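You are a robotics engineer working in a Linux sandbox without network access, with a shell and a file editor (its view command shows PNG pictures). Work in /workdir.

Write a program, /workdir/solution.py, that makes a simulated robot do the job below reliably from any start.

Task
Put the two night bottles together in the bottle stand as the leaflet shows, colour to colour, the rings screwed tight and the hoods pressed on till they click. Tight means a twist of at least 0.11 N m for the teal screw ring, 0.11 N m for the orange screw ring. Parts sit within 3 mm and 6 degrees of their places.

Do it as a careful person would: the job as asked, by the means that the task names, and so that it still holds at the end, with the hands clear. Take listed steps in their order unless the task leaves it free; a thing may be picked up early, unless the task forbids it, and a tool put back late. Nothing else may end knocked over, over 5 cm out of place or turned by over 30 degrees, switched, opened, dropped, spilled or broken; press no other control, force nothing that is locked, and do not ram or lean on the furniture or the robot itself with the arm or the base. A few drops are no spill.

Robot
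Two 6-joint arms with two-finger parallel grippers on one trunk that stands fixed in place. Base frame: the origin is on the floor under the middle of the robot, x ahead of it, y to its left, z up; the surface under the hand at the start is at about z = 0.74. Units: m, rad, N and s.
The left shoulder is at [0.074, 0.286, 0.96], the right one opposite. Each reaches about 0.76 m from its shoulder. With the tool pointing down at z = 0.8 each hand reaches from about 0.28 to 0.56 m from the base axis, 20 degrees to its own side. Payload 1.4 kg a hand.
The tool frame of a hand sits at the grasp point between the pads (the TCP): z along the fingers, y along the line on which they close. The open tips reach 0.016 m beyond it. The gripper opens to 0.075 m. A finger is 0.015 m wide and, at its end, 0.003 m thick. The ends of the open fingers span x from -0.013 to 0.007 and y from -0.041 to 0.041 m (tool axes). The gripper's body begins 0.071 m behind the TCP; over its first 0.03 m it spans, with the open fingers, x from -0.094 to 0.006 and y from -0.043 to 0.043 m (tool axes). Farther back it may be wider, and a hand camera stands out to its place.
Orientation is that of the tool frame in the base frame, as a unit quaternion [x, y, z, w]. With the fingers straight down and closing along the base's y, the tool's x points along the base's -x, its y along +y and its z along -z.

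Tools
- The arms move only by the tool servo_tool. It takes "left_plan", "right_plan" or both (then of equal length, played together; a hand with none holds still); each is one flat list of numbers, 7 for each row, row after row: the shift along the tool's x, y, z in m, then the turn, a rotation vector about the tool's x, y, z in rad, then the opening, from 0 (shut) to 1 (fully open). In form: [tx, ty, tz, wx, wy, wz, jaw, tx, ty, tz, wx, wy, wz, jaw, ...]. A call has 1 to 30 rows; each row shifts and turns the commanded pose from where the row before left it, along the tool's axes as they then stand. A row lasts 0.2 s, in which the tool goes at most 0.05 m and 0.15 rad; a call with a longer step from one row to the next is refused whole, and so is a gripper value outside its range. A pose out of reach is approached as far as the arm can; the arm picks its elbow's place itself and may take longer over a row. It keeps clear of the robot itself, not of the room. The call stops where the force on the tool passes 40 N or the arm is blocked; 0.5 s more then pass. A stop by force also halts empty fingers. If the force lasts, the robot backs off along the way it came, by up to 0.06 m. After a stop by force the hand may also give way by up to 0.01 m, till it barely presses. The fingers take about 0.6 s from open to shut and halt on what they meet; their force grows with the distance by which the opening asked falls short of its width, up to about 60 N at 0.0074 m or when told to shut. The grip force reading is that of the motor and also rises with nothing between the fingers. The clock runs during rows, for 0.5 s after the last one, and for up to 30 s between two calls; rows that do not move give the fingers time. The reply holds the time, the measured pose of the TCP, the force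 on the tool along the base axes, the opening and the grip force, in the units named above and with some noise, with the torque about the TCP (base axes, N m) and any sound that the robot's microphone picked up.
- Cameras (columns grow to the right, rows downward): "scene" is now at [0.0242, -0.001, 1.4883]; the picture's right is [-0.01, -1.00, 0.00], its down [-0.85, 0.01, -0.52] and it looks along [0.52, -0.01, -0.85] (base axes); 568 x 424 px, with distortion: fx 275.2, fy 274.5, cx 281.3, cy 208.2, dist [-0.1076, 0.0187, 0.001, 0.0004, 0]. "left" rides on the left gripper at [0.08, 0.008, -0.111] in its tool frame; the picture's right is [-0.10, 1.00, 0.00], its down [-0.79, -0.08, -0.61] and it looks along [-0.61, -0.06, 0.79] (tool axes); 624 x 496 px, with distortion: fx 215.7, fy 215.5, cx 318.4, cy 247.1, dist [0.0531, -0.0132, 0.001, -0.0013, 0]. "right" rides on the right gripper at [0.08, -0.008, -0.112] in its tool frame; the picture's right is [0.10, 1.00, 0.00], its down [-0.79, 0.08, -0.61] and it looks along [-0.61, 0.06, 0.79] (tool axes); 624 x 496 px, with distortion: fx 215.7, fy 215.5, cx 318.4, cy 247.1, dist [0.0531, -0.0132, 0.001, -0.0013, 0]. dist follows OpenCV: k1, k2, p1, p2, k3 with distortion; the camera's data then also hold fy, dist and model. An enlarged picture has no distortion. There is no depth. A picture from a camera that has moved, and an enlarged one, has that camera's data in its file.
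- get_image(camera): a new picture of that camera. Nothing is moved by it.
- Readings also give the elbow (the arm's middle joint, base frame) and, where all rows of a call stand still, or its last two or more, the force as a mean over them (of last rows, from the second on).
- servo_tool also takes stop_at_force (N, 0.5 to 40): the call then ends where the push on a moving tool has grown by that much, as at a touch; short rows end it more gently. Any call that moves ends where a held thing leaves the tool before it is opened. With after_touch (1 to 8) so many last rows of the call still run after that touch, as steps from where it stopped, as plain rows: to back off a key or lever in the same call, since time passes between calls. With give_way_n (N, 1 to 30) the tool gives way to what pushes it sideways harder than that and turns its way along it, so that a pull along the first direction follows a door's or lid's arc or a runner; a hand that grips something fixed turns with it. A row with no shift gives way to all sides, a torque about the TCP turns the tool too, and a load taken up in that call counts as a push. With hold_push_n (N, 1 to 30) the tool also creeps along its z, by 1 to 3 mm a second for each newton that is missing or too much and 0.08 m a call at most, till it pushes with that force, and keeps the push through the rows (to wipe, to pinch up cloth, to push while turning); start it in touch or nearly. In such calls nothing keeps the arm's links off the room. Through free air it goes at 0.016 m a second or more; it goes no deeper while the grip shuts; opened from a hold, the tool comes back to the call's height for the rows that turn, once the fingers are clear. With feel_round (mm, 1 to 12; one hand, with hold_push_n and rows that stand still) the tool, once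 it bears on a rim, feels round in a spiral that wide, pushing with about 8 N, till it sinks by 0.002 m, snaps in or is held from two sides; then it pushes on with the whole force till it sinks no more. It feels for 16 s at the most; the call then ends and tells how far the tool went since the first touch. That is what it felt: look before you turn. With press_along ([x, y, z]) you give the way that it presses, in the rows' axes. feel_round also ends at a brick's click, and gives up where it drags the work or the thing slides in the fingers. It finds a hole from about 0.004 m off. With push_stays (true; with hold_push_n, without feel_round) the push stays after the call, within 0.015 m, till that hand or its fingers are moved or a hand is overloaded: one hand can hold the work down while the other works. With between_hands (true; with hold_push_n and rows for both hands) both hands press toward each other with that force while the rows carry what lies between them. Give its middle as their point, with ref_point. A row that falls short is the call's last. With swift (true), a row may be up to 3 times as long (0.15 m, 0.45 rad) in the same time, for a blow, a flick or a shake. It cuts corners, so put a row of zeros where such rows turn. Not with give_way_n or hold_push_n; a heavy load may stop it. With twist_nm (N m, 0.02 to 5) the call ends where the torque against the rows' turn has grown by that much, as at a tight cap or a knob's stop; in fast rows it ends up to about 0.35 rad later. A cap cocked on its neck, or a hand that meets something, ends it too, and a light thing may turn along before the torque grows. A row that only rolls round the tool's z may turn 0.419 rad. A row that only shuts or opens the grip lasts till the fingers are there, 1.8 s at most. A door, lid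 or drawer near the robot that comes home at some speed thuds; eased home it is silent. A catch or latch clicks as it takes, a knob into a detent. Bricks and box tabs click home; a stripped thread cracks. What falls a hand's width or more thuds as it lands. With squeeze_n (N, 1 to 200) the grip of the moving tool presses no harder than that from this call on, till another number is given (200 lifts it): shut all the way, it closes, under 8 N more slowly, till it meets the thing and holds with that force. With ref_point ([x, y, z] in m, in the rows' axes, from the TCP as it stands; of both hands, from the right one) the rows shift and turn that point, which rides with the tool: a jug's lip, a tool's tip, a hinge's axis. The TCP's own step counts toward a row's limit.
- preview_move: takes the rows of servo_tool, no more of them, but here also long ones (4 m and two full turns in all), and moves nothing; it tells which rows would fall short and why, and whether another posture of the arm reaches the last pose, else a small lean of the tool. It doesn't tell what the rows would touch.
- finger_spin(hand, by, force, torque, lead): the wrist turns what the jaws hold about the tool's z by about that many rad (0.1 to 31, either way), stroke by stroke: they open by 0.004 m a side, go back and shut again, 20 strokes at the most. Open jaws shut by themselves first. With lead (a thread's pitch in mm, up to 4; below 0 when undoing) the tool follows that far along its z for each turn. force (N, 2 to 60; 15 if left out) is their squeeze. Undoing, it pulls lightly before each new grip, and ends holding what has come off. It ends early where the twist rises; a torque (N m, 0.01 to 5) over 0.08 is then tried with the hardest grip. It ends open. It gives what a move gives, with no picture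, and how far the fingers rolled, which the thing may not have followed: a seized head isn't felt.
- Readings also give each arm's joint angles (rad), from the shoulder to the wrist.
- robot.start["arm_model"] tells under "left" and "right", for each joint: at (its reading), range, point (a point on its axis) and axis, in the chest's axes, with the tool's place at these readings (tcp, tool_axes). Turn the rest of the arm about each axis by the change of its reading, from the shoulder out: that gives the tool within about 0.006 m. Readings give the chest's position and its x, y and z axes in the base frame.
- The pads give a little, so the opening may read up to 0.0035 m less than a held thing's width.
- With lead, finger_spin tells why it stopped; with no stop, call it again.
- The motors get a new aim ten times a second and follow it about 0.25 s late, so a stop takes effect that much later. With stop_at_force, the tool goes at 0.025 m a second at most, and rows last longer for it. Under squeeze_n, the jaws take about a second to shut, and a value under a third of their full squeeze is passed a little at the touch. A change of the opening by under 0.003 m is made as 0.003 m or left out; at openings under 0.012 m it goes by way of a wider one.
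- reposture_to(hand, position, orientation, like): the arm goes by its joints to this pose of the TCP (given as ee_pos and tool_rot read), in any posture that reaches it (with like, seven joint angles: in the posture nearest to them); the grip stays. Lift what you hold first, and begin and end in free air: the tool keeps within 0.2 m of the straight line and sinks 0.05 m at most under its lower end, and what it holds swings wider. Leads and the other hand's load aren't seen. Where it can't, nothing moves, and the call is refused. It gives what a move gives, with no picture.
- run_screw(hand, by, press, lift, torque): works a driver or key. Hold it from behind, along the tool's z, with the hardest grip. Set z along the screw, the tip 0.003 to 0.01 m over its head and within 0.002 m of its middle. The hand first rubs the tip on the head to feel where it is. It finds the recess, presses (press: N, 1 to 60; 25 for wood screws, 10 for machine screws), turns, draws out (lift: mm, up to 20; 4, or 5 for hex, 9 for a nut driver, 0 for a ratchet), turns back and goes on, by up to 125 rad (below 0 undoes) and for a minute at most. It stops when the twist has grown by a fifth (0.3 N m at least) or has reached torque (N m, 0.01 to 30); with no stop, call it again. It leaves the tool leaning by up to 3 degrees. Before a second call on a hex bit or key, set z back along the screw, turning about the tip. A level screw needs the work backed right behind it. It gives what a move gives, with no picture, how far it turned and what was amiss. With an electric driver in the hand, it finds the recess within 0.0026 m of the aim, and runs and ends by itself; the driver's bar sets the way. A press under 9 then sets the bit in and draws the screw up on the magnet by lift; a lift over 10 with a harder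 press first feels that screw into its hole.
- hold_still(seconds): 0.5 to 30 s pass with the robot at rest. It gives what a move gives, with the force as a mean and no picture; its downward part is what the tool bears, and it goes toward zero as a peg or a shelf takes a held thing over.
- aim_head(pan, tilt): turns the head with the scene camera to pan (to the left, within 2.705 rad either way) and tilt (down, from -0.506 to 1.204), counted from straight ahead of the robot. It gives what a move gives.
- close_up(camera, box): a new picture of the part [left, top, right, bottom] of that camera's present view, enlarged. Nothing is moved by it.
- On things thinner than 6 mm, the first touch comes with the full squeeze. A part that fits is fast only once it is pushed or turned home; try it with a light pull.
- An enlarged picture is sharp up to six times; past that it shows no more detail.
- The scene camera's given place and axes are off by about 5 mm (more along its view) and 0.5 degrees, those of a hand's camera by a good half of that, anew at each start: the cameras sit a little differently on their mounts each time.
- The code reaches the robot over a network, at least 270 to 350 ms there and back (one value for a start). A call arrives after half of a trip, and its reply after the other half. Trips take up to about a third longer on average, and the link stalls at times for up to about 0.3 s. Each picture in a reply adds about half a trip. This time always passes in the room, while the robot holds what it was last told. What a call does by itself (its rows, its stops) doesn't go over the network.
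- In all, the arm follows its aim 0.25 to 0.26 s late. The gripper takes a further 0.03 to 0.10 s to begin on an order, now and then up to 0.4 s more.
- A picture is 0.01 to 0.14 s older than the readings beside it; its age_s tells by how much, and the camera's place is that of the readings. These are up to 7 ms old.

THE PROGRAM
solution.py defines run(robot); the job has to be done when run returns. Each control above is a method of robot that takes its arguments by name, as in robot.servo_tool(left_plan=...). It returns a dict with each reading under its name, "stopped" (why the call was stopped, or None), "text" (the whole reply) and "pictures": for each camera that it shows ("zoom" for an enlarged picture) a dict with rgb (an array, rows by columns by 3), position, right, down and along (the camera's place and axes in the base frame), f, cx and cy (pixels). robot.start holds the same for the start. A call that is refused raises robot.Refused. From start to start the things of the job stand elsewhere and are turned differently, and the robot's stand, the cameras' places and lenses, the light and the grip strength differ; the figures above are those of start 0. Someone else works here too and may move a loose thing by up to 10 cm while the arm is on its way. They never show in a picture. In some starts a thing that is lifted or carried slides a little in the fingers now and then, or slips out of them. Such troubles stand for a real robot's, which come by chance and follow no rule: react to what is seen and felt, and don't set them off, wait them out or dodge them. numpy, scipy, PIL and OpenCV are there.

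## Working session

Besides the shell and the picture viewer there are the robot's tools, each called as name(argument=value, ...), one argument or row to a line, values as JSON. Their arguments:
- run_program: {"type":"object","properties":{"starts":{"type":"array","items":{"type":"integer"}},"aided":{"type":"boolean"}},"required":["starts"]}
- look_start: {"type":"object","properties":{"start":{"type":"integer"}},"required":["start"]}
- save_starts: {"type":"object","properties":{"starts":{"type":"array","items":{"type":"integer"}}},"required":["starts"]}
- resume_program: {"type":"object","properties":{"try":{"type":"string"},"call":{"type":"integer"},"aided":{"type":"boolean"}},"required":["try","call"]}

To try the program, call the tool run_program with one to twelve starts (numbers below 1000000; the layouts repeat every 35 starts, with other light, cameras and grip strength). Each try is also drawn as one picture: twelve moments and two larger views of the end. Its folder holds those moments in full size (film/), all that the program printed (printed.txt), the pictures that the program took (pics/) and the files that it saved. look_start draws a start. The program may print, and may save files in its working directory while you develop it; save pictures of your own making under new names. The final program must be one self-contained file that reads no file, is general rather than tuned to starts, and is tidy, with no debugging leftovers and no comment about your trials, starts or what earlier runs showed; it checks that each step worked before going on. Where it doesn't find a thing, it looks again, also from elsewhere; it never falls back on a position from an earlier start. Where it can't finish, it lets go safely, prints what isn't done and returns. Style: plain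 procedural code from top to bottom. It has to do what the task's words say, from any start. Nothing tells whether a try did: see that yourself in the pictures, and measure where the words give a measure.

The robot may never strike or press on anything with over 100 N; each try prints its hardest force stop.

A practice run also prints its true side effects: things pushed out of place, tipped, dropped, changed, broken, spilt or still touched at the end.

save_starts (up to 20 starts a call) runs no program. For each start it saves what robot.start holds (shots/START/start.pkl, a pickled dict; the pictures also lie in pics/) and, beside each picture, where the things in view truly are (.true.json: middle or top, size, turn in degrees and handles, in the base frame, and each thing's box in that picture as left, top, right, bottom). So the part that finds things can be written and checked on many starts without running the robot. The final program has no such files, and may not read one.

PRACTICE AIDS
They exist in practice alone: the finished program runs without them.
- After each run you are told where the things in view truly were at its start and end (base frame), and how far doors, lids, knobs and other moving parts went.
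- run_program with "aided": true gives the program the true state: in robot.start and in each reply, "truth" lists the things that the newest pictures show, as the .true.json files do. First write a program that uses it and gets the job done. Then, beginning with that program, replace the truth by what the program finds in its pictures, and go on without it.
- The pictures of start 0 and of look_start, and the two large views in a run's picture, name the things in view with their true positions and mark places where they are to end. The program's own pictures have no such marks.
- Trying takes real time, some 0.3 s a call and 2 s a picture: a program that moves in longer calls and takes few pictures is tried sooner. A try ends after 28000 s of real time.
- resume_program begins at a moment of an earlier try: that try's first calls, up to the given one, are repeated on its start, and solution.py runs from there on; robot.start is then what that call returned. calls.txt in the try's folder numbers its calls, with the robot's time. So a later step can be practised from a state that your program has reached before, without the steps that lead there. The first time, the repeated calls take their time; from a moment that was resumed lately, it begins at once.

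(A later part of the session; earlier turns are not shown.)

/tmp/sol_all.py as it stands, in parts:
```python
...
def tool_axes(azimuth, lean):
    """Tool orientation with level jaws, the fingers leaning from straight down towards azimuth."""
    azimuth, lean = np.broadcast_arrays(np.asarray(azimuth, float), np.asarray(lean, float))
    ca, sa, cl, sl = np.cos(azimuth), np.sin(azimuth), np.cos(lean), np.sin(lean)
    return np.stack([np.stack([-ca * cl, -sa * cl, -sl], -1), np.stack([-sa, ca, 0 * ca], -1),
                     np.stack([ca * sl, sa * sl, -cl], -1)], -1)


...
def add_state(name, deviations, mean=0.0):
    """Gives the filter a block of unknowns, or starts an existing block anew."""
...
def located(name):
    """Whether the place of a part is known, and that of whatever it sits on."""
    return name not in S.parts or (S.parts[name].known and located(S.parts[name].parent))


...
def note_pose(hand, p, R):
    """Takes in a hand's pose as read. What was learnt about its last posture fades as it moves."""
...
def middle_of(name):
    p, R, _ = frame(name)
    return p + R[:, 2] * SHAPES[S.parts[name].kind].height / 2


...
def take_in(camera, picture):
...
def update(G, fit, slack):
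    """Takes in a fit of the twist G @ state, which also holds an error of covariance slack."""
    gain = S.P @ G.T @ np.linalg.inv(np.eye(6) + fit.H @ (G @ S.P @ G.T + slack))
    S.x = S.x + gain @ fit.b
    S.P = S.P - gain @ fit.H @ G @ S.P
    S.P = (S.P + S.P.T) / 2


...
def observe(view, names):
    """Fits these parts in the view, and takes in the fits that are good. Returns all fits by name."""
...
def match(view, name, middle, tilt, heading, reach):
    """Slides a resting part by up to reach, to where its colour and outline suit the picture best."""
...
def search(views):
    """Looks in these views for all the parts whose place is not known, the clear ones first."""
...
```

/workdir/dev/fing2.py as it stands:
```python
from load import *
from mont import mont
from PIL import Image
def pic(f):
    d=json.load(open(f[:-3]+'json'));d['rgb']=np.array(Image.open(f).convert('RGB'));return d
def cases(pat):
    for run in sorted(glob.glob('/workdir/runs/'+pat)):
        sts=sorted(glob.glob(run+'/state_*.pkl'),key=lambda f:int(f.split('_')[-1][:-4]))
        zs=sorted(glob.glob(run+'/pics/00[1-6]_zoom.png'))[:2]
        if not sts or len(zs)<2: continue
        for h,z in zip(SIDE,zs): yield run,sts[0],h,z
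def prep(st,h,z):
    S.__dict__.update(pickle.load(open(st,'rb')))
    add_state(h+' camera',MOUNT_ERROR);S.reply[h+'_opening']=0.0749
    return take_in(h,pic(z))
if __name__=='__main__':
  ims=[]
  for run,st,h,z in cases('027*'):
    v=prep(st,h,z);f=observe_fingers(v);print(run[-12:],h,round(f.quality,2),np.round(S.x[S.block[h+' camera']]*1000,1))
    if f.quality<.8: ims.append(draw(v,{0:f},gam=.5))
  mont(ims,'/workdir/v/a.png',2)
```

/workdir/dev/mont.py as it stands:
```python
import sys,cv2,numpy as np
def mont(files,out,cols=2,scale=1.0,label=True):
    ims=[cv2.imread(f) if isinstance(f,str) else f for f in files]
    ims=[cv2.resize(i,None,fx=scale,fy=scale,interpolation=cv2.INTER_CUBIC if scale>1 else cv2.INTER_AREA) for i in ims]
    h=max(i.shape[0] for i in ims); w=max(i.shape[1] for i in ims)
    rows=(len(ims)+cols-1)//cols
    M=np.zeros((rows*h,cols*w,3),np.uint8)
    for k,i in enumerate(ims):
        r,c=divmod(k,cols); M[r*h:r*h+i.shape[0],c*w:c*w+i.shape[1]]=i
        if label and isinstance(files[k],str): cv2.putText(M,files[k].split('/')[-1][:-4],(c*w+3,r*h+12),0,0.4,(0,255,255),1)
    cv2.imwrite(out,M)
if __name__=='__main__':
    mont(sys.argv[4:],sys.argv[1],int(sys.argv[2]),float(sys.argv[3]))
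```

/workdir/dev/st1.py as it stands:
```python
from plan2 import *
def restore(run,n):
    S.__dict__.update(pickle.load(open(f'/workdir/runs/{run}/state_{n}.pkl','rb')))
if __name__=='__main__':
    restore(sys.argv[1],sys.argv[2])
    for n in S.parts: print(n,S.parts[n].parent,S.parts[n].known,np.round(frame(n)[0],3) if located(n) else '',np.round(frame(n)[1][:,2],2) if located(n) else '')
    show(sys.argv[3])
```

```bash
cd /workdir/runs; awk -F'[# ]' '($2>=290 && $2<=335)' 027_start12/log.txt | grep -v 'unload' | cut -c1-200; echo; awk -F'[# ]' '($2>=236 && $2<=290)' 027_start22/log.txt | grep -v 'unload' | cut -c1-220
```

```text
#290  look True orange teat osoc:0.93/2 obot:0.58/3 otub:0.85/1 otea:0.70/0 | obot:0.72/0 otub:0.61/1 otea:0.56/0 x [-0.7, -0.6, 100.9] [0.1, 0.0] true [470, 21, 873] t0 est-true [3.1, 5.9, -0.2]
#290 CHECKPOINT next teal ring t 573.9 cpu 44
#290 pick teal ring left ring lean 50 az 0 cost 2.7 open 72.3
#291  travel right [250.0, -500.0, 1000.0] miss [-4.9, -1.8, 2.2] F [-2.4, 2.0, -1.6] T [0.02, -0.04, 0.05] o 0.075/0.1
#292  travel left [745.5, 292.2, 855.9] miss [1.0, 0.5, 0.9] F [-9.0, -0.0, 0.7] T [-0.01, 0.05, 0.06] o 0.0722/0.2
#293  check left trin:0.80/2 missing []
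#299   appr 0 True miss [-1.6, -0.2, -0.7] rot 0.4 F [0.9, -0.0, 0.8] T [-0.01, -0.09, 0.0] o 0.0722/0.1
#300  look True teal ring trin:0.79/0 x  [0.1, 0.1] true [756, 288, 748] t0 est-true [-0.9, 7.1, 0.4]
#302   appr 22.0 True miss [3.3, -0.5, 1.0] rot 1.2 F [-9.1, -0.2, 2.0] T [0.02, 0.02, 0.05] o 0.0722/0.1
#303  look True teal ring trin:0.81/0 x  [0.1, 0.1] true [756, 288, 748] t0 est-true [-0.6, 7.6, 0.4]
#307   appr 8.0 True miss [3.3, -0.5, 6.7] rot 0.8 F [5.6, -0.2, -0.8] T [0.02, 0.06, -0.01] o 0.0722/0.1
#309   appr 0 True miss [4.6, -1.0, 5.6] rot 0.9 F [10.9, -0.6, -2.3] T [0.01, 0.04, 0.04] o 0.0722/0.1
#310   rise F [2.2, -0.2, -1.9] T [0.0, -0.06, -0.03] o 0.0722/0.1
#313   appr 0 True miss [4.1, -0.3, 3.7] rot 1.0 F [7.9, 0.2, -1.9] T [0.03, 0.09, -0.01] o 0.0722/0.0
#314   rise F [1.4, 0.0, -2.3] T [0.03, -0.08, 0.01] o 0.0722/0.1
#317   appr 0 True miss [4.4, -0.7, -0.0] rot 0.9 F [11.1, -0.3, -3.0] T [0.06, 0.07, 0.02] o 0.0722/0.1
#318   rise F [1.4, 0.1, -2.3] T [0.05, -0.06, 0.01] o 0.0722/0.0
#322   appr 0 True miss [4.4, -0.3, 2.8] rot 0.8 F [9.7, -0.2, -2.6] T [0.03, -0.01, 0.0] o 0.0722/0.0
#322 PRINT the left hand does not get to its place
#324 CHECKPOINT next teal ring t 645.6 cpu 45
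#325  travel left [250.0, 500.0, 1000.0] miss [-1.7, -0.5, 1.0] F [2.6, 1.4, 1.1] T [0.1, -0.02, 0.03] o 0.0722/0.1
#329  check scene ttea:0.84/0 ttub:0.94/1 otea:0.73/2 tbot:0.86/0 otub:0.65/0 tsoc:0.68/0 obot:0.85/0 thoo:0.68/1 osoc:0.73/0 tsle:0.85/1 osle:0.85/2 trin:0.68/2 missing []
#329  check scene ttea:0.74/0 ttub:0.91/0 otea:0.64/0 tbot:0.86/0 otub:0.76/1 tsoc:0.71/0 ohoo:0.80/1 obot:0.87/0 thoo:0.66/1 osoc:0.72/0 tsle:0.77/2 osle:0.86/3 orin:0.79/0 trin:0.65/0 missing []
#329  check scene ttea:0.87/0 ttub:0.95/0 otea:0.64/0 tbot:0.85/0 tsoc:0.68/0 ohoo:0.81/1 obot:0.92/0 osoc:0.73/0 tsle:0.76/2 osle:0.64/0 orin:0.73/0 missing []
#329  search scene missing []
#329 pick orange ring right ring lean 36 az 0 cost 1.4 open 72.3
#330  travel right [663.7, -290.0, 874.8] miss [0.6, -1.4, 0.2] F [-8.8, 0.0, -0.6] T [0.01, 0.03, 0.07] o 0.072/0.1
#331  check right orin:0.75/1 missing []

#236   rise F [0.3, 1.3, -3.5] T [0.07, -0.04, 0.05] o 0.0211/11.4
#241   TEXT right hand out of reach, approached as far as the arm can: row 2 (row 2: joint 4 at its end (1 is at the shoulder); short by 0.003 m and 0.017 rad)
#243   TEXT right hand out of reach, approached as far as the arm can: row 2 (row 2: joint 4 at its end (1 is at the shoulder); short by 0.004 m and 0.017 rad)
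#244   TEXT right hand out of reach, approached as far as the arm can: row 2 (row 2: joint 4 at its end (1 is at the shoulder); short by 0.003 m and 0.017 rad)
#246   TEXT right hand out of reach, approached as far as the arm can: row 2 (row 2: joint 4 at its end (1 is at the shoulder); short by 0.003 m and 0.017 rad)
#248   TEXT right hand out of reach, approached as far as the arm can: row 2 (row 2: joint 4 at its end (1 is at the shoulder); short by 0.003 m and 0.017 rad)
#249   TEXT right hand out of reach, approached as far as the arm can: row 2 (row 2: joint 4 at its end (1 is at the shoulder); short by 0.003 m and 0.017 rad)
#254   TEXT right hand out of reach, approached as far as the arm can: row 2 (row 2: joint 4 at its end (1 is at the shoulder); short by 0.003 m and 0.017 rad)
#255   TEXT right hand out of reach, approached as far as the arm can: row 2 (row 2: joint 4 at its end (1 is at the shoulder); short by 0.003 m and 0.017 rad)
#256   TEXT right hand out of reach, approached as far as the arm can: row 2 (row 2: joint 4 at its end (1 is at the shoulder); short by 0.003 m and 0.017 rad)
#256   appr 20.0 False miss [-1.5, -1.8, -2.8] rot 1.6 F [1.0, -0.7, -1.4] T [-0.02, 0.02, 0.04] o 0.0211/12.4
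#256 PRINT the orange tube meets something on its way down
#259 CHECKPOINT next orange tube t 494.4 cpu 32
#260   TEXT left hand out of reach, approached as far as the arm can: row 3 (row 3: joint 4 at its end (1 is at the shoulder); short by 0.012 m and 0.0 rad)
#260  travel left [250.0, 500.0, 1000.0] miss [124.9, 364.2, 10.0] F [-1.2, 1.9, -1.8] T [-0.08, 0.05, 0.01] o 0.075/0.2
#263  travel right [250.0, -500.0, 1000.0] miss [-0.6, 0.3, 2.2] F [-0.1, -0.0, -1.9] T [0.03, -0.08, -0.03] o 0.0211/11.2
#267  check scene obot:0.71/0 ttub:0.73/1 osoc:0.64/1 tbot:0.90/1 ttea:0.90/0 tsoc:0.67/0 trin:0.70/0 otea:0.86/0 osle:0.81/0 thoo:0.65/0 missing []
#267  check scene obot:0.71/0 ttub:0.67/0 osoc:0.66/1 tbot:0.91/0 ttea:0.90/0 tsoc:0.71/0 orin:0.77/0 trin:0.73/0 ohoo:0.82/0 otea:0.88/0 osle:0.79/0 tsle:0.73/1 thoo:0.66/1 missing []
#267  check scene orin:0.80/0 ohoo:0.81/0 osle:0.82/0 tsle:0.91/2 missing []
#267  search scene missing []
#269  travel left [250.0, 500.0, 1000.0] miss [1.1, 0.1, -0.6] F [-2.8, -2.2, -2.2] T [0.0, 0.04, 0.03] o 0.075/0.0
#269 put_down orange tube
#270  travel right [390.0, -222.7, 888.7] miss [1.0, 0.0, 1.4] F [0.5, 0.2, 1.4] T [-0.02, 0.02, -0.01] o 0.0211/11.9
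#271  check right ohoo:0.66/2 orin:0.59/0 obot:0.78/0 osoc:0.81/2 ttub:0.84/1 tbot:0.76/0 tsle:0.73/2 tsoc:0.74/0 ttea:0.74/0 trin:0.57/0 missing []
#272  look False orange tube otub:0.74/40! x [77.7, -0.1, 6.0] [-0.1, 14.0] true [344, -246, 875] t77 est-true [15.6, 9.2, -4.2]
#282   appr 12.0 True miss [0.4, 0.0, -0.1] rot 0.1 F [-1.0, -0.8, 2.2] T [-0.03, 0.11, 0.0] o 0.0211/11.3
#285   appr 1.0 True miss [0.0, 0.0, -0.3] rot 0.1 F [-1.4, -0.4, 1.9] T [0.0, 0.05, 0.01] o 0.0211/11.0
#286   jaws 35.4 F [-2.8, -0.7, 1.5] T [-0.02, 0.05, -0.03] o 0.035/0.0
#287   rise F [0.2, -0.1, -2.5] T [0.03, -0.06, 0.0] o 0.035/0.1
#287 CHECKPOINT next orange tube t 561.4 cpu 43
#288  travel right [250.0, -500.0, 1000.0] miss [-2.6, -0.3, 3.1] F [0.3, -0.4, -2.1] T [0.0, -0.05, -0.05] o 0.035/0.1
```

```bash
cd /workdir/runs; awk -F'[# ]' '($2>=150 && $2<=240)' 027_start22/log.txt | grep -v 'unload' | cut -c1-220;  awk '/^#(2[2-4][0-9]|260) /{p=1} /^$/{if(p)print; p=0} p' 027_start22/texts.txt | grep  'right_joint\|^#' | cut -c1-150 | tail -50
```

```text
#151  look True teal tube tsoc:0.88/6 tbot:0.55/1 ttub:0.94/4 | tbot:0.77/2 ttub:0.76/6 x [55.4, -0.5, 64.9] [-0.2, 1.1] true [464, 69, 902] t2 est-true [12.3, 3.9, -2.1]
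#153   appr 70.5 True miss [0.2, 1.0, -0.2] rot 0.2 F [3.8, -1.4, 0.4] T [0.08, 0.05, 0.0] o 0.0211/11.7
#158   appr 20.0 True miss [0.5, -0.1, 0.4] rot 0.1 F [-0.2, -0.0, 2.1] T [0.05, 0.04, 0.01] o 0.0211/11.8
#160  look True teal tube tsoc:0.91/4 tbot:0.51/1 ttub:0.88/0 | tbot:0.58/0 ttub:0.61/1 x [55.5, -0.6, 65.0] [-0.4, 1.1] true [463, 64, 846] t1 est-true [12.6, 3.6, -0.9]
#164   appr 9.0 True miss [-0.2, 0.1, -0.6] rot 0.3 F [0.3, 0.6, 2.2] T [-0.04, 0.11, -0.01] o 0.0211/12.5
#166   appr 0 True miss [0.2, 0.2, -0.2] rot 0.4 F [-0.3, 0.1, 2.1] T [-0.01, 0.07, -0.03] o 0.0211/12.2
#168  look True teal tube tsoc:0.92/3 tbot:0.53/5 ttub:0.74/1 | tsoc:0.94/4 tbot:0.51/4 ttub:0.53/3 x [56.4, -0.7, 63.4] [-0.5, 2.1] true [464, 64, 826] t0 est-true [12.2, 3.9, -0.8]
#169   jaws 35.4 F [-0.4, 0.3, 1.6] T [0.01, 0.03, -0.01] o 0.035/0.1
#170   rise F [-0.0, -0.2, -2.6] T [-0.06, -0.03, 0.0] o 0.035/0.1
#172  look True teal tube tsoc:0.91/3 tbot:0.54/1 ttub:0.75/0 | tsoc:0.95/2 tbot:0.55/2 ttub:0.72/1 x [0.7, 1.0, 32.6] [0.4, -0.4] true [463, 64, 825] t0 est-true [12.6, 3.2, -0.5]
#172 CHECKPOINT next orange tube t 327.2 cpu 27
#172 pick orange tube right tube lean 78 az 340 cost 3.6 open 44.4
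#173  travel left [250.0, 500.0, 1000.0] miss [-0.0, -1.1, 0.6] F [0.2, 0.5, -2.0] T [0.01, -0.01, 0.03] o 0.035/0.1
#174  travel right [591.8, -149.4, 891.2] miss [2.0, -1.4, 0.5] F [-7.3, -0.6, -0.4] T [0.04, 0.05, 0.03] o 0.0451/0.0
#175  check right otub:0.85/1 ohoo:0.62/0 tsle:0.45/0! osle:0.49/0 missing []
#181   appr 0 True miss [-0.2, -0.6, -0.2] rot 0.1 F [-0.0, -0.0, 1.9] T [-0.02, 0.07, 0.01] o 0.0451/0.0
#182  look True orange tube otub:0.80/0 x  [5.3, 8.8] true [569, -108, 754] t76 est-true [10.6, 4.1, 0.5]
#184   appr 22.0 True miss [-1.5, 0.7, -0.2] rot 0.3 F [-7.5, -1.2, 1.2] T [-0.04, -0.01, 0.0] o 0.0451/0.1
#185  look True orange tube otub:0.78/0 x  [5.4, 8.9] true [569, -108, 754] t76 est-true [10.5, 4.1, 0.5]
#188   appr 8.0 True miss [-0.4, -1.2, -0.2] rot 0.3 F [-7.6, -1.3, 1.4] T [0.0, 0.03, 0.05] o 0.0451/0.0
#191   appr 0 True miss [0.3, -0.4, 0.1] rot 0.2 F [-2.2, -0.6, 1.6] T [0.05, 0.01, 0.05] o 0.0451/0.1
#192   jaws 0 F [-0.8, -0.4, 0.6] T [0.08, 0.0, 0.08] o 0.0211/11.5
#193   rise F [-0.2, -0.1, -2.3] T [0.0, -0.05, -0.01] o 0.0211/11.5
#193 seat orange tube cost 2.4
#194  travel right [364.2, 60.6, 945.6] miss [0.3, -1.3, 1.7] F [0.2, 0.0, 2.2] T [-0.08, 0.11, -0.06] o 0.0211/11.9
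#195  check right trin:0.58/2 missing []
#196  travel left [120.3, 152.6, 940.0] miss [0.4, 0.7, -0.8] F [-0.1, -2.1, 1.3] T [0.05, 0.09, -0.01] o 0.075/0.0
#197  check left obot:0.68/1 osoc:0.53/1 ttea:0.33/6 trin:0.42/4! orin:0.35/8! otea:0.55/0 thoo:0.65/8 osle:0.76/1 ohoo:0.36/8 tsle:0.73/0 missing []
#197  watch True
#199  look True orange tube osoc:0.34/0! obot:0.52/3 | otub:0.74/0 x [77.3, -0.1, 23.7] [-0.1, 0.4] true [355, 61, 895] t1 est-true [9.2, 3.6, 3.1]
#201   appr 70.5 True miss [-0.2, -0.5, -0.5] rot 0.5 F [0.0, 0.2, 2.4] T [-0.09, 0.04, -0.04] o 0.0211/12.2
#206   appr 20.0 True miss [0.1, 0.6, 0.8] rot 0.5 F [-1.8, -1.2, 2.6] T [-0.03, 0.07, 0.02] o 0.0211/11.8
#208  look True orange tube osoc:0.33/2! obot:0.48/1 | obot:0.60/4 otub:0.68/0 x [77.4, -0.1, 23.7] [-0.1, 0.3] true [355, 62, 840] t1 est-true [14.1, 5.9, -1.3]
#213   appr 9.0 True miss [0.7, -0.7, 0.3] rot 0.2 F [-0.2, -1.0, 1.9] T [0.01, 0.01, 0.04] o 0.0211/11.7
#218   appr 0 True miss [-1.0, -3.7, -0.7] rot 2.2 F [-1.0, -1.6, 6.2] T [-0.05, 0.0, 0.01] o 0.0211/11.7
#220  look False orange tube osoc:0.28/12! obot:0.53/9 | osoc:0.89/4 obot:0.42/1 otub:0.14/2! x [77.4, -0.1, 23.7] [-0.1, 0.3] true [357, 54, 828] t13 est-true [11.1, 19.5, -1.6]
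#221   rise F [-0.1, -0.2, -3.9] T [0.05, -0.07, 0.03] o 0.0211/12.0
#221   appr 20.0 True miss [0.4, -4.2, 0.2] rot 0.7 F [-0.1, -0.2, -3.9] T [0.05, -0.07, 0.03] o 0.0211/12.0
#223  look False orange tube osoc:0.28/1! obot:0.45/11 | obot:0.40/3 otub:0.20/0! x [77.4, -0.1, 23.7] [-0.1, 0.3] true [353, 51, 844] t15 est-true [12.6, 18.6, -3.0]
#226   appr 9.0 True miss [0.2, 0.5, 0.2] rot 0.4 F [-2.0, -0.4, 2.6] T [-0.05, 0.02, -0.02] o 0.0211/11.9
#233   appr 0 True miss [-0.5, -1.9, -0.7] rot 2.0 F [-1.9, -0.7, 5.3] T [-0.03, 0.03, -0.03] o 0.0211/11.7
#235  look True orange tube osoc:0.27/3! obot:0.53/4 otub:0.23/9! | obot:0.52/2 otub:0.53/2 x [77.7, -0.1, 6.0] [-0.1, 14.0] true [353, 51, 828] t14 est-true [12.7, 8.6, 0.4]
#236   rise F [0.3, 1.3, -3.5] T [0.07, -0.04, 0.05] o 0.0211/11.4
#225 servo_tool {'right_plan': (5, [0.0028, -0.0004, -0.0003, -0.0043, -0.0017, 0.0007], 0.0)}
right_joint angles: [0.583, 0.475, 0.0, 2.33, -0.892, 0.597, -0.202]
#226 servo_tool {'right_plan': (5, [0.0022, -0.0001, 0.0001, -0.0054, -0.0016, -0.0043], 0.0)}
right_joint angles: [0.579, 0.483, 0.0, 2.33, -0.901, 0.588, -0.202]
#227 servo_tool {'right_plan': (6, [0.0043, -0.0004, 0.0008, 0.0, 0.0, 0.0], 0.0)}
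right_joint angles: [0.579, 0.503, 0.0, 2.332, -0.925, 0.583, -0.201]
#228 servo_tool {'right_plan': (5, [0.0028, -0.0002, 0.0005, 0.0, 0.0, 0.0], 0.0)}
right_joint angles: [0.579, 0.508, 0.0, 2.332, -0.932, 0.583, -0.201]
#229 servo_tool {'right_plan': (6, [0.0044, -0.0004, 0.0008, 0.0, 0.0, 0.0], 0.0)}
right_joint angles: [0.579, 0.527, 0.0, 2.332, -0.967, 0.581, -0.201]
#230 servo_tool {'right_plan': (4, [0.0015, -0.0001, 0.0003, 0.0, 0.0, 0.0], 0.0)}
right_joint angles: [0.579, 0.532, 0.0, 2.334, -0.981, 0.579, -0.201]
#231 servo_tool {'right_plan': (4, [0.0012, -0.0001, 0.0002, 0.0, 0.0, 0.0], 0.0)}
right_joint angles: [0.579, 0.532, 0.0, 2.334, -0.981, 0.579, -0.201]
#232 servo_tool {'right_plan': (4, [0.0012, -0.0001, 0.0002, 0.0, 0.0, 0.0], 0.0)}
right_joint angles: [0.579, 0.539, 0.0, 2.334, -0.998, 0.576, -0.199]
#233 servo_tool {'right_plan': (4, [0.001, -0.0001, 0.0002, 0.0, 0.0, 0.0], 0.0)}
right_joint angles: [0.579, 0.543, 0.0, 2.334, -1.002, 0.574, -0.199]
#234 close_up {'camera': 'left', 'box': [196, 180, 300, 263]}
#235 close_up {'camera': 'right', 'box': [195, 46, 463, 260]}
#236 servo_tool {'right_plan': (9, [-0.0263, 0.0022, -0.0049, 0.0, 0.0, 0.0], 0.0)}
right_joint angles: [0.579, 0.461, 0.0, 2.325, -0.887, 0.576, -0.199]
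#237 servo_tool {'right_plan': (6, [0.0046, -0.0013, -0.0011, -0.0054, -0.1878, -0.0018], 0.0)}
right_joint angles: [0.548, 0.665, 0.0, 2.375, -1.475, 0.541, 0.087]
#238 servo_tool {'right_plan': (4, [0.0011, 0.0005, 0.0011, -0.0126, -0.0387, -0.0082], 0.0)}
right_joint angles: [0.55, 0.681, 0.0, 2.374, -1.511, 0.539, 0.103]
#239 servo_tool {'right_plan': (4, [0.0012, 0.0002, 0.0005, -0.0089, -0.029, -0.005], 0.0)}
right_joint angles: [0.55, 0.684, 0.0, 2.368, -1.52, 0.536, 0.108]
#240 servo_tool {'right_plan': (4, [0.0018, 0.0004, -0.0003, -0.0064, -0.025, -0.0042], 0.0)}
right_joint angles: [0.55, 0.684, 0.0, 2.365, -1.52, 0.536, 0.108]
#241 servo_tool {'right_plan': (5, [0.0028, 0.0007, -0.001, -0.0036, -0.0243, -0.0004], 0.0)}
right_joint angles: [0.546, 0.693, 0.0, 2.354, -1.524, 0.52, 0.119]
#242 servo_tool {'right_plan': (5, [0.0027, 0.0013, -0.0008, 0.0042, -0.0211, -0.0036], 0.0)}
right_joint angles: [0.548, 0.691, 0.0, 2.354, -1.524, 0.52, 0.117]
#243 servo_tool {'right_plan': (5, [0.003, 0.0009, -0.0013, 0.0058, -0.0212, -0.002], 0.0)}
right_joint angles: [0.548, 0.691, 0.0, 2.354, -1.524, 0.52, 0.117]
#244 servo_tool {'right_plan': (5, [0.003, 0.0009, -0.0012, 0.0074, -0.0212, -0.0037], 0.0)}
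right_joint angles: [0.548, 0.691, 0.0, 2.358, -1.524, 0.522, 0.113]
#245 servo_tool {'right_plan': (5, [0.0021, 0.0005, -0.0008, 0.0057, -0.0228, -0.0037], 0.0)}
right_joint angles: [0.548, 0.691, 0.0, 2.358, -1.524, 0.522, 0.113]
#246 servo_tool {'right_plan': (5, [0.002, 0.0004, -0.0009, 0.0041, -0.0244, -0.0037], 0.0)}
right_joint angles: [0.55, 0.691, 0.0, 2.358, -1.524, 0.524, 0.113]
#247 servo_tool {'right_plan': (5, [0.0023, 0.0003, -0.0012, 0.0057, -0.0228, -0.0037], 0.0)}
right_joint angles: [0.548, 0.693, 0.0, 2.353, -1.524, 0.525, 0.112]
#248 servo_tool {'right_plan': (5, [0.0032, 0.0016, -0.0017, 0.0027, -0.0212, 0.0012], 0.0)}
right_joint angles: [0.55, 0.693, 0.0, 2.353, -1.524, 0.525, 0.112]
#249 servo_tool {'right_plan': (5, [0.0031, 0.0014, -0.0018, 0.0027, -0.0212, 0.0012], 0.0)}
right_joint angles: [0.546, 0.693, 0.0, 2.358, -1.524, 0.525, 0.11]
#260 servo_tool {'left_plan': (30, [-0.1869, 0.3046, 0.0442, 0.0855, 0.5463, 0.3374], 1.0)}
right_joint angles: [0.55, 0.367, 0.0, 2.353, -1.203, 0.534, 0.11]
```

```bash
cd /workdir; python3 dev/mont.py v/a.png 3 0.7 runs/027_start22/o197.jpg runs/027_start22/o198.jpg runs/027_start22/o208.jpg runs/027_start22/o219.jpg runs/027_start9/o352.jpg runs/027_start9/o353.jpg
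```

```text
(no output)
```

View /workdir/v/a.png

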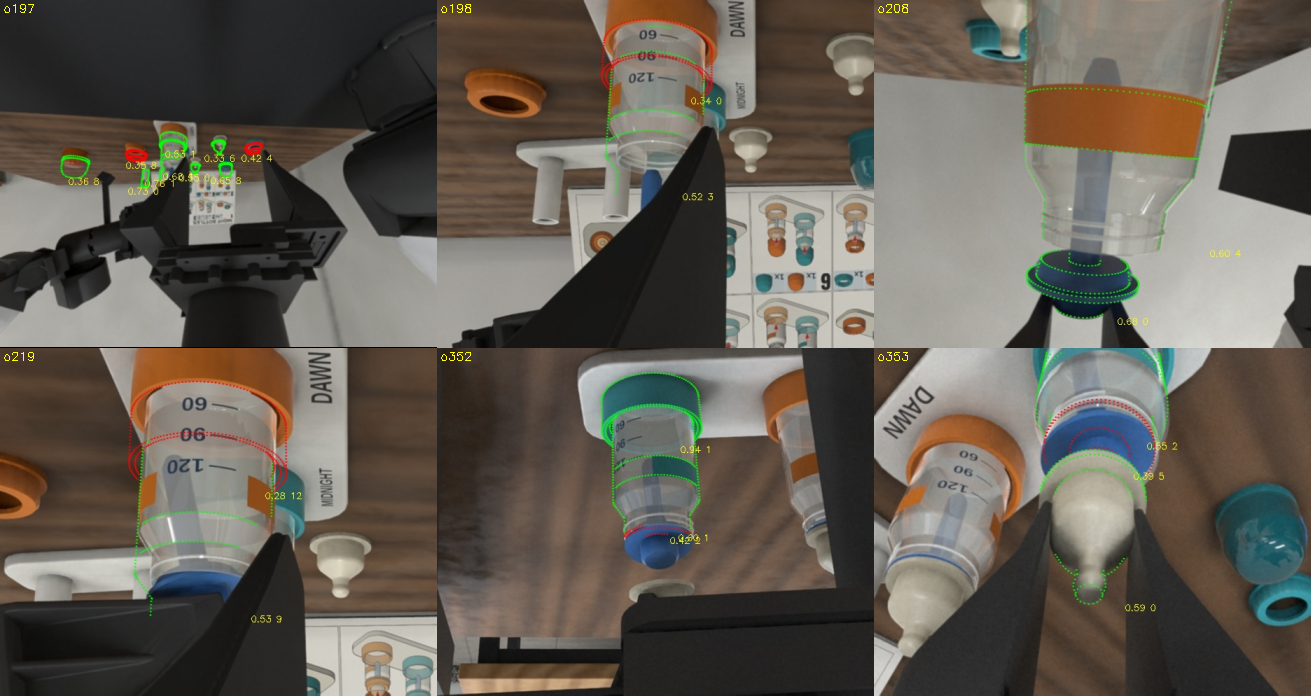

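```bash
cd /workdir/dev; cat > sing3.py <<'EOF'
import glob,re,numpy as np,sys
rows=[]
for run in sorted(glob.glob('/workdir/runs/'+sys.argv[1])):
    try: T=open(run+'/texts.txt').read().split('\n\n')
    except: continue
    J={};cur={}
    for t in T:
        m=re.match(r'#(\d+)',t.strip())
        if not m: continue
        for h in('left','right'):
            j=re.search(h+r'_joint angles: (\[.*\])',t)
            if j: cur[h]=eval(j.group(1))
        J[int(m.group(1))]=dict(cur)
    for l in open(run+'/log.txt'):
        m=re.match(r'#(\d+)  check (left|right) (.*) missing',l)
        if m:
            f=re.findall(r':([\d.]+)/(\d+)',m.group(3))
            if f: rows.append((np.mean([float(a) for a,b in f]),np.mean([float(b) for a,b in f]),len(f),run[-11:],m.group(1),m.group(2),np.delete(J[int(m.group(1))][m.group(2)],2)))
rows.sort(key=lambda r:r[0]-.02*r[1])
for r in rows[:30]: print('q %.2f s %.1f n %d'%r[:3],*r[3:])
A=np.array([r[-1] for r in rows]);print(len(A),np.percentile(A,[1,5,50,95,99],axis=0))
EOF
python3 sing3.py '02[4-9]*'
```

```text
q 0.17 s 11.0 n 1 /027_start7 661 left [0.918 1.131 0.452 1.269 1.571 0.07 ]
q 0.24 s 8.2 n 4 /027_start7 282 left [-0.037  1.11   0.531  1.22   1.538 -0.166]
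q 0.28 s 7.2 n 4 /027_start7 291 left [-0.038  1.127  0.536  1.197  1.557 -0.012]
q 0.26 s 4.3 n 11 /024_start2 547 left [0.648 0.778 1.016 1.031 2.129 1.094]
q 0.33 s 5.0 n 4 /027_start7 300 left [-0.04   1.117  0.555  1.192  1.559 -0.01 ]
q 0.36 s 4.1 n 12 027_start26 368 right [1.312 0.129 1.901 0.714 2.025 0.822]
q 0.39 s 5.2 n 4 027_start26 680 left [ 0.686  1.155  0.562  0.897  1.548 -0.037]
q 0.42 s 5.0 n 7 /024_start2 560 left [0.604 0.805 0.962 1.107 2.145 1.225]
q 0.42 s 3.1 n 11 /027_start3 565 left [-0.129  0.469  1.403  1.414  0.998 -1.742]
q 0.48 s 5.7 n 11 /027_start9 151 right [0.92  0.66  1.016 1.234 1.569 0.079]
q 0.54 s 5.3 n 9 /027_start7 207 right [ 0.855  0.344  1.716  0.19   1.587 -0.052]
q 0.51 s 3.7 n 3 027_start22 12 left [-0.22   0.845  1.038  0.916  1.562 -0.051]
q 0.47 s 1.0 n 3 027_start16 12 left [0.319 1.093 0.778 0.41  1.674 0.084]
q 0.54 s 3.7 n 10 027_start22 197 left [ 1.567 -0.387  2.304  1.386  2.121  1.843]
q 0.54 s 4.0 n 5 /027_start7 236 left [0.709 0.841 1.    0.876 1.695 0.361]
q 0.52 s 2.7 n 12 027_start34 357 right [ 1.511 -0.028  2.039  0.86   2.072  1.148]
q 0.57 s 3.0 n 3 027_start19 215 right [ 1.045  0.298  2.255 -0.73   2.229  0.222]
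q 0.58 s 3.2 n 12 /027_start9 349 right [0.92  0.637 1.243 1.012 1.564 0.082]
q 0.60 s 3.5 n 6 027_start11 28 left [0.592 0.384 1.574 1.168 1.569 0.005]
q 0.57 s 2.2 n 4 /027_start3 65 right [0.063 0.981 0.82  0.88  1.595 0.066]
q 0.79 s 13.0 n 1 /027_start7 685 left [0.92  1.145 0.435 1.265 1.574 0.068]
q 0.58 s 2.0 n 1 027_start22 195 right [ 0.59   0.297  2.248 -0.625  0.611 -0.206]
q 0.61 s 3.0 n 10 027_start22 580 right [0.883 0.826 0.843 1.304 1.541 0.093]
q 0.55 s 0.0 n 1 /027_start3 651 left [-0.082  0.81   1.093  0.946  1.593  0.059]
q 0.63 s 3.7 n 3 /024_start2 571 left [0.59  0.799 0.953 1.115 2.122 1.22 ]
q 0.61 s 2.3 n 3 /024_start2 584 left [0.593 0.796 0.967 1.105 2.14  1.22 ]
q 0.64 s 3.3 n 6 /027_start5 116 right [ 0.316  1.023  0.752  0.894  1.573 -0.051]
q 0.64 s 2.4 n 11 027_start34 355 left [0.419 0.539 1.396 1.171 1.728 1.6  ]
q 0.63 s 2.0 n 9 /027_start3 387 right [ 0.73   0.321  1.733  1.086  1.429 -1.508]
q 0.65 s 2.8 n 11 027_start34 130 left [0.438 0.55  1.197 1.192 1.557 0.051]
467 [[-0.57428 -0.50216  0.4805  -0.12904  0.9456  -1.84272]
 [-0.34    -0.3411   0.6329   0.4065   0.9819  -1.7378 ]
 [ 0.333    0.539    1.414    0.953    1.557   -0.03   ]
 [ 0.9361   1.0181   2.2873   1.3218   1.8039   1.2235 ]
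 [ 1.52188  1.16758  2.39342  1.38906  2.12968  1.58878]]
```

```bash
cd /workdir/dev; cat > post1.py <<'EOF'
from fing2 import *
import re
out=[]
for run in sorted(glob.glob('/workdir/runs/027*')):
    L=open(run+'/log.txt').read().split('\n');P={h:sorted(glob.glob(f'{run}/pics/*_{h}.png'))[1:] for h in SIDE};cp=None;cur=None
    cps=[int(l[1:].split()[0]) for l in L if 'CHECKPOINT' in l]
    cnt={h:sum(bool(re.match(rf'#\d+  (check|search) {h}',l)) for l in L) for h in SIDE}
    if any(cnt[h]!=len(P[h]) for h in SIDE): print('skip',run,cnt,{h:len(P[h]) for h in P});continue
    for l in L:
        m=re.match(r'#(\d+) (pick|seat|put_down|strokes) (\w+ \w+)',l)
        if m: cur=m.group(3)
        m=re.match(r'#(\d+)  (check|search) (left|right)',l)
        if not m: continue
        n,h=int(m.group(1)),m.group(3);f=P[h].pop(0)
        nxt=[c for c in cps if c>=n]
        if not nxt: continue
        S.__dict__.update(pickle.load(open(f'{run}/state_{nxt[0]}.pkl','rb')))
        last=pickle.load(open(f'{run}/state_{cps[-1]}.pkl','rb'))
        S.x[S.block[h]]=last['x'][S.block[h]]
        S.reply[h+'_opening']=.06
        v=take_in(h,pic(f));note_pose(OTHER[h],np.array([.25,-.5*SIDE[h],1.]),tool_axes(0,0))
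        names=[k for k in S.parts if located(k) and k!=cur and S.parts[k].parent not in SIDE]
        names.sort(key=lambda k:np.linalg.norm(middle_of(k)-v.p))
        S.P*=1e-2;x0,P0=S.x.copy(),S.P.copy();T=[]
        for k in range(4):
            S.x,S.P=x0.copy(),P0.copy();add_state(h+' posture',POSTURE_ERROR*(4 if k else 1.5))
            j=max(k-1,0);F=observe(v,names[j:]+names[:j])
            q=np.mean([x.quality for x in F.values()] or [0]);T.append((q,len(F),S.x[S.block[h+' posture']].copy(),np.sqrt(np.diag(S.P)[S.block[h+' posture']]),k))
            if q>.62: break
        b=max(T,key=lambda t:t[0]);out.append((run[-11:],n,h,S.arms[h].joints,T[0][0],*b,S.arms[h].read))
        if b[1]>=3 and (np.linalg.norm(b[2][:3])>.008 or np.linalg.norm(b[2][3:])>.035): print(run[-11:],n,h,np.round(S.arms[h].joints,2),'q0 %.2f q %.2f n %d k %d'%(T[0][0],b[0],b[1],b[4]),np.round(b[2]*1000),flush=True)
pickle.dump(out,open('/tmp/post1.pkl','wb'))
EOF
timeout 560 python3 post1.py
```

```text
027_start16 31 right [-0.03 -0.26  2.24  0.85  1.06 -0.99] q0 0.64 q 0.64 n 12 k 0 [  3.   3.   0.  30.  19. -10.]
027_start16 176 right [-0.05  0.7   1.23  0.76  1.58 -0.1 ] q0 0.69 q 0.69 n 6 k 0 [ 2.  9.  1. -5.  6. -0.]
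027_start17 642 right [ 0.25 -0.07  2.11  0.7   1.19 -0.75] q0 0.68 q 0.68 n 9 k 0 [ 6. -2.  7.  4. 26.  2.]
027_start19 391 left [ 1.69 -0.26  2.22  1.    2.15  1.27] q0 0.43 q 0.43 n 9 k 0 [  4.   0.  11. -16.   5.   8.]
027_start19 507 right [ 1.72 -0.16  2.15  1.01  2.13  1.39] q0 0.57 q 0.57 n 8 k 0 [  7.   3.  -0. -59.  11.  23.]
027_start26 503 right [-0.12  0.44  1.46  1.2   0.94 -1.54] q0 0.42 q 0.60 n 10 k 1 [ -0.   5.  16. -52.  17.   4.]
/027_start3 357 right [0.69 0.33 1.64 1.02 1.59 0.02] q0 0.36 q 0.36 n 10 k 0 [  9.  -1.   6.  41.   9. -23.]
/027_start3 359 left [-0.04  0.04  1.96  1.22  1.   -1.63] q0 0.39 q 0.39 n 9 k 0 [  2.  -4.   9. -34. -23.  15.]
/027_start3 389 left [-0.    0.32  1.62  1.37  1.01 -1.79] q0 0.43 q 0.50 n 9 k 1 [  8. -19.  34.  53.  69.  22.]
027_start34 433 right [0.66 0.71 1.05 1.02 1.51 0.03] q0 0.36 q 0.51 n 11 k 1 [  4.   9.   5. -45.  31.   4.]
/027_start7 79 left [-0.46 -0.04  2.    1.19  1.23 -1.64] q0 0.74 q 0.74 n 11 k 0 [ 7. -4. -3.  1. -8. -5.]
/027_start7 282 left [-0.04  1.12  0.52  1.23  1.54 -0.17] q0 0.37 q 0.54 n 3 k 1 [-34.   5. -23. -19.  84.  12.]
/027_start7 291 left [-0.04  1.14  0.53  1.21  1.56 -0.01] q0 0.33 q 0.59 n 4 k 1 [-31.  -3. -18.  -8.  28.   0.]
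/027_start7 300 left [-0.04  1.12  0.55  1.19  1.56 -0.01] q0 0.38 q 0.61 n 4 k 1 [-23.  -5. -14. -10.  65.   6.]
/027_start7 397 left [0.25 0.41 1.57 1.05 1.75 1.49] q0 0.50 q 0.50 n 8 k 0 [ -3.  -7.   5.  46. -13.  37.]
/027_start7 521 right [ 0.03  0.59  1.22  1.41  1.02 -1.78] q0 0.66 q 0.66 n 11 k 0 [ -2.   5.   9. -12. -29.  -0.]
/027_start9 151 right [0.92 0.66 1.02 1.23 1.57 0.08] q0 0.44 q 0.57 n 11 k 2 [ -3.   2.  10. -46.  -5.   0.]
```

```bash
cd /workdir/dev; python3 st1.py 027_start11 195 'orange tube'; awk -F'[# ]' '($2>=150 && $2<=193)' ../runs/027_start11/log.txt | cut -c1-200; cat plan1.py; ls ../runs/027_start11/film
```

```text
teal socket None True [0.336 0.117 0.74 ] [-0. -0.  1.]
teal bottle teal socket True [0.336 0.117 0.752] [ 0. -0.  1.]
teal tube teal bottle True [0.336 0.117 0.786] [ 0. -0.  1.]
teal teat None True [ 0.442 -0.096  0.74 ] [-0. -0.  1.]
teal ring None True [0.617 0.302 0.74 ] [-0. -0.  1.]
teal hood None True [0.514 0.437 0.739] [-0. -0.  1.]
teal sleeve None True [0.573 0.022 0.74 ] [-0. -0.  1.]
orange socket None True [0.445 0.135 0.741] [-0. -0.  1.]
orange bottle orange socket True [0.445 0.135 0.753] [-0. -0.  1.]
orange tube None True [0.594 0.137 0.743] [0.89 0.39 0.23]
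orange teat None True [ 0.552 -0.223  0.74 ] [-0. -0.  1.]
orange ring None True [ 0.346 -0.115  0.74 ] [-0.  0.  1.]
orange hood None True [ 0.582 -0.302  0.74 ] [-0. -0.  1.]
orange sleeve None True [0.577 0.088 0.74 ] [-0. -0.  1.]
orange tube at [0.594 0.137 0.743] axis [0.89 0.39 0.23] leaflet [0.696 0.042 0.74 ]
   near: [('orange sleeve', [0.577, 0.088])]
    tube left lean 90 az 340 slant 44 m 0.09 table -0.5 [ 6. 18. 16.] obst -8.1 [-94.  28. -45.]
    tube left lean 90 az 330 slant 53 m 0.23 table -1.7 [ 6. 18. 16.] obst -9.9 [-94.  16. -45.]
    tube left lean 90 az 320 slant 63 m 0.26 table -2.3 [ 6. 18. 16.] obst -12.3 [-94.  16. -45.]
    tube's stem left lean 85 az 350 slant 33 m 0.14 table -3.0 [ 6. 13. 16.] obst 15.7 [ 111.  -26. -116.]
    tube's stem left lean 85 az 340 slant 42 m 0.32 table -4.4 [ 6. 13. 16.] obst 13.3 [-94.  35. -45.]
    tube's stem left lean 85 az 330 slant 52 m 0.47 table -5.4 [ 6. 13. 16.] obst 6.7 [-94.  35. -45.]
    tube's stem left lean 85 az 320 slant 62 m 0.49 table -6.1 [ 6. 13. 16.] obst -0.5 [-94.  35. -45.]
    tube's end left lean 85 az 0 slant 23 m 0.09 table -5.4 [ 6. 13. 16.] obst -1.5 [ 111.    0. -116.]
    tube's end left lean 85 az 350 slant 33 m 0.33 table -7.1 [ 6. 13. 16.] obst -1.5 [ 111.  -26. -116.]
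    tube's end left lean 85 az 340 slant 42 m 0.52 table -8.5 [ 6. 13. 16.] obst 3.7 [ 111.  -26. -116.]
    tube's end left lean 115 az 30 slant 38 m 0.31 table -3.6 [  6. -13.  16.] obst -8.8 [  7. -24. -66.]
#152   appr 9.0 True miss [-0.7, -0.3, -0.2] rot 0.2 F [-0.5, -0.1, 1.8] T [-0.03, 0.08, -0.04] o 0.0216/12.1
#154   appr 0 True miss [-0.5, -1.0, -0.1] rot 0.2 F [-0.4, 0.0, 2.2] T [-0.02, 0.02, -0.03] o 0.0216/12.3
#156  look True teal tube tsoc:0.86/2 tbot:0.59/3 ttub:0.79/0 | tsoc:0.59/3 tbot:0.52/10 ttub:0.52/0 x [54.0, 0.1, 68.5] [-0.0, 0.7] true [336, 105, 826] t1 est-true [1.3, 11.8, -0.8]
#156   unload from [332.8, 109.5, 872.4] F [-0.4, 0.0, 2.2] T [-0.02, 0.02, -0.03] o 0.0216/12.3
#156   unloaded [332.8, 109.5, 872.4] F [-0.4, 0.0, 2.2] T [-0.02, 0.02, -0.03] o 0.0216/12.3
#157   jaws 35.4 F [-0.0, 0.8, 1.6] T [-0.05, 0.01, -0.04] o 0.0356/0.0
#158   rise F [-0.2, 0.4, -2.9] T [0.04, -0.02, -0.06] o 0.0356/0.1
#160  look True teal tube tsoc:0.87/1 tbot:0.57/1 ttub:0.72/0 | tsoc:0.72/5 tbot:0.62/5 ttub:0.62/0 x [0.8, 0.9, 32.7] [0.6, -0.4] true [335, 105, 825] t0 est-true [0.9, 11.2, -0.5]
#160 CHECKPOINT next orange tube t 314.9 cpu 25
#160 pick orange tube left tube lean 36 az 340 cost 1.4 open 44.4
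#161  travel right [250.0, -500.0, 1000.0] miss [-2.1, -1.2, 2.8] F [1.4, -1.1, -0.2] T [0.02, -0.03, -0.07] o 0.0356/0.2
#162  travel left [619.7, 150.0, 877.3] miss [0.4, 0.0, 0.8] F [-0.6, 0.5, 0.7] T [0.03, 0.09, -0.08] o 0.0452/0.0
#163  check left otub:0.77/3 osle:0.56/4 tsle:0.67/3 otea:0.72/0 ohoo:0.63/3 missing []
#164   appr 0 True miss [2.2, -2.3, -0.4] rot 0.6 F [-6.6, 2.4, 0.2] T [0.07, 0.06, -0.03] o 0.0452/0.0
#165  look True orange tube otub:0.76/0 x  [0.0, -0.3] true [628, 135, 779] t0 est-true [-2.5, 10.0, 0.3]
#168   appr 22.0 True miss [-2.6, -0.3, 0.5] rot 0.6 F [-6.0, 1.6, 0.8] T [0.01, -0.07, -0.05] o 0.0452/0.1
#169  look True orange tube otub:0.77/0 x  [0.1, -0.3] true [628, 135, 779] t0 est-true [-2.3, 10.0, 0.3]
#173   appr 8.0 True miss [-0.4, -0.9, 1.3] rot 0.3 F [1.4, -0.8, 1.4] T [-0.02, 0.06, 0.06] o 0.0452/0.1
#175   appr 0 True miss [-1.3, 1.8, -0.7] rot 0.3 F [-7.6, 2.7, 0.2] T [-0.02, 0.01, 0.0] o 0.0452/0.1
#176   rise F [-1.6, 0.6, -1.9] T [-0.04, -0.05, 0.05] o 0.0452/0.1
#182   appr 0 True miss [0.4, 0.4, 1.2] rot 0.2 F [-3.9, 1.1, 0.9] T [-0.01, 0.07, -0.01] o 0.0452/0.0
#183   jaws 0 F [-0.1, 0.1, 0.9] T [-0.03, 0.08, 0.01] o 0.0/39.6
#183 PRINT the jaws did not close on the orange tube as they should
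#183   unload from [618.9, 146.4, 824.1] F [-0.1, 0.1, 0.9] T [-0.03, 0.08, 0.01] o 0.0/39.6
#183   unloaded [618.9, 146.4, 824.1] F [-0.1, 0.1, 0.9] T [-0.03, 0.08, 0.01] o 0.0/39.6
#185   jaws 14.0 F [-1.9, 0.6, -0.0] T [0.01, 0.02, 0.02] o 0.014/0.1
#187 CHECKPOINT next orange tube t 377.6 cpu 26
#188  travel left [250.0, 500.0, 1000.0] miss [-4.8, -0.4, 0.3] F [3.1, 2.0, 1.4] T [-0.01, -0.06, -0.01] o 0.014/0.1
#192  check scene ttub:0.77/0 tbot:0.83/2 tsoc:0.73/0 obot:0.75/0 osoc:0.71/0 tsle:0.79/2 osle:0.81/4 otub:0.33/0! thoo:0.64/0 trin:0.73/0 missing []
#192  check scene ttub:0.76/0 tbot:0.85/2 tsoc:0.73/0 orin:0.78/0 obot:0.78/0 ttea:0.89/0 osoc:0.71/0 tsle:0.86/2 osle:0.82/3 otea:0.79/0 otub:0.24/0! ohoo:0.75/0 trin:0.73/0 missing ['orange tube']
#192  check scene orin:0.80/0 ttea:0.87/0 tsle:0.87/2 otea:0.86/0 ohoo:0.83/0 missing ['orange tube']
#192   found orange tube [628.4, 152.6, 752.9] tilt 76 true [630, 139, 754] t76 est-true [-1.6, 13.6, -1.1]
#192  search scene missing []
#193  check scene obot:0.77/0 tsle:0.67/13 osle:0.48/2 otub:0.87/1 trin:0.70/1 missing []
#193 PRINT the orange tube can't be reached
from load import *
WS=pickle.load(open('/workdir/dev/worlds.pkl','rb'));d=pickle.load(open(f'/workdir/shots/0/start.pkl','rb'))
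def setup(s):
    W,L=WS[s];start_filter(d);S.leaflet=L if s else None
    for n,(p,R) in W.items(): put_part(n,None,p,[.001]*5,R)
    for p in S.parts.values(): p.seated=False
    for k in('tube','teat'):
        a,b=(f'{c} {k}' for c in COLOURS)
        if a in W and b in W and (W[a][0][1]-W[b][0][1])*(W['teal socket'][0][1]-W['orange socket'][0][1])<0:
            put_part(a,None,W[b][0],[.001]*5,W[b][1]);put_part(b,None,W[a][0],[.001]*5,W[a][1])
def desc(n):
    try: pl,st=plan_pick(n)
    except Setback: return 'NONE'
    return '%s%d/%.1f%s%s'%(pl.hand[0],round(np.degrees(GRIPS[pl.grip][3][pl.index[0]])),pl.cost,'n' if pl.opening<jaw_widths(pl.grip)[0] else '','[%s]'%pl.grip if st else '')
if __name__=='__main__':
  for s in map(int,sys.argv[1:]) if sys.argv[1:] else range(35):
    setup(s);t0=time.time();o=[]
    for k,(base,h,depth,_) in SEATS.items():
        for c in COLOURS:
            n=f'{c} {k}';b=f'{c} {base}'
            if not S.parts[n].known: continue
            o.append(f'{c[0]}{k[:2]}:'+desc(n))
            put_part(n,b,UP*h,[.001]*5);S.parts[n].seated=True
    print(s,'%.0fs'%(time.time()-t0),' '.join(o))
00_0s.png
01_23s.png
02_46s.png
03_86s.png
04_111s.png
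05_146s.png
06_189s.png
07_244s.png
08_304s.png
09_392s.png
10_419s.png
11_446s.png
```

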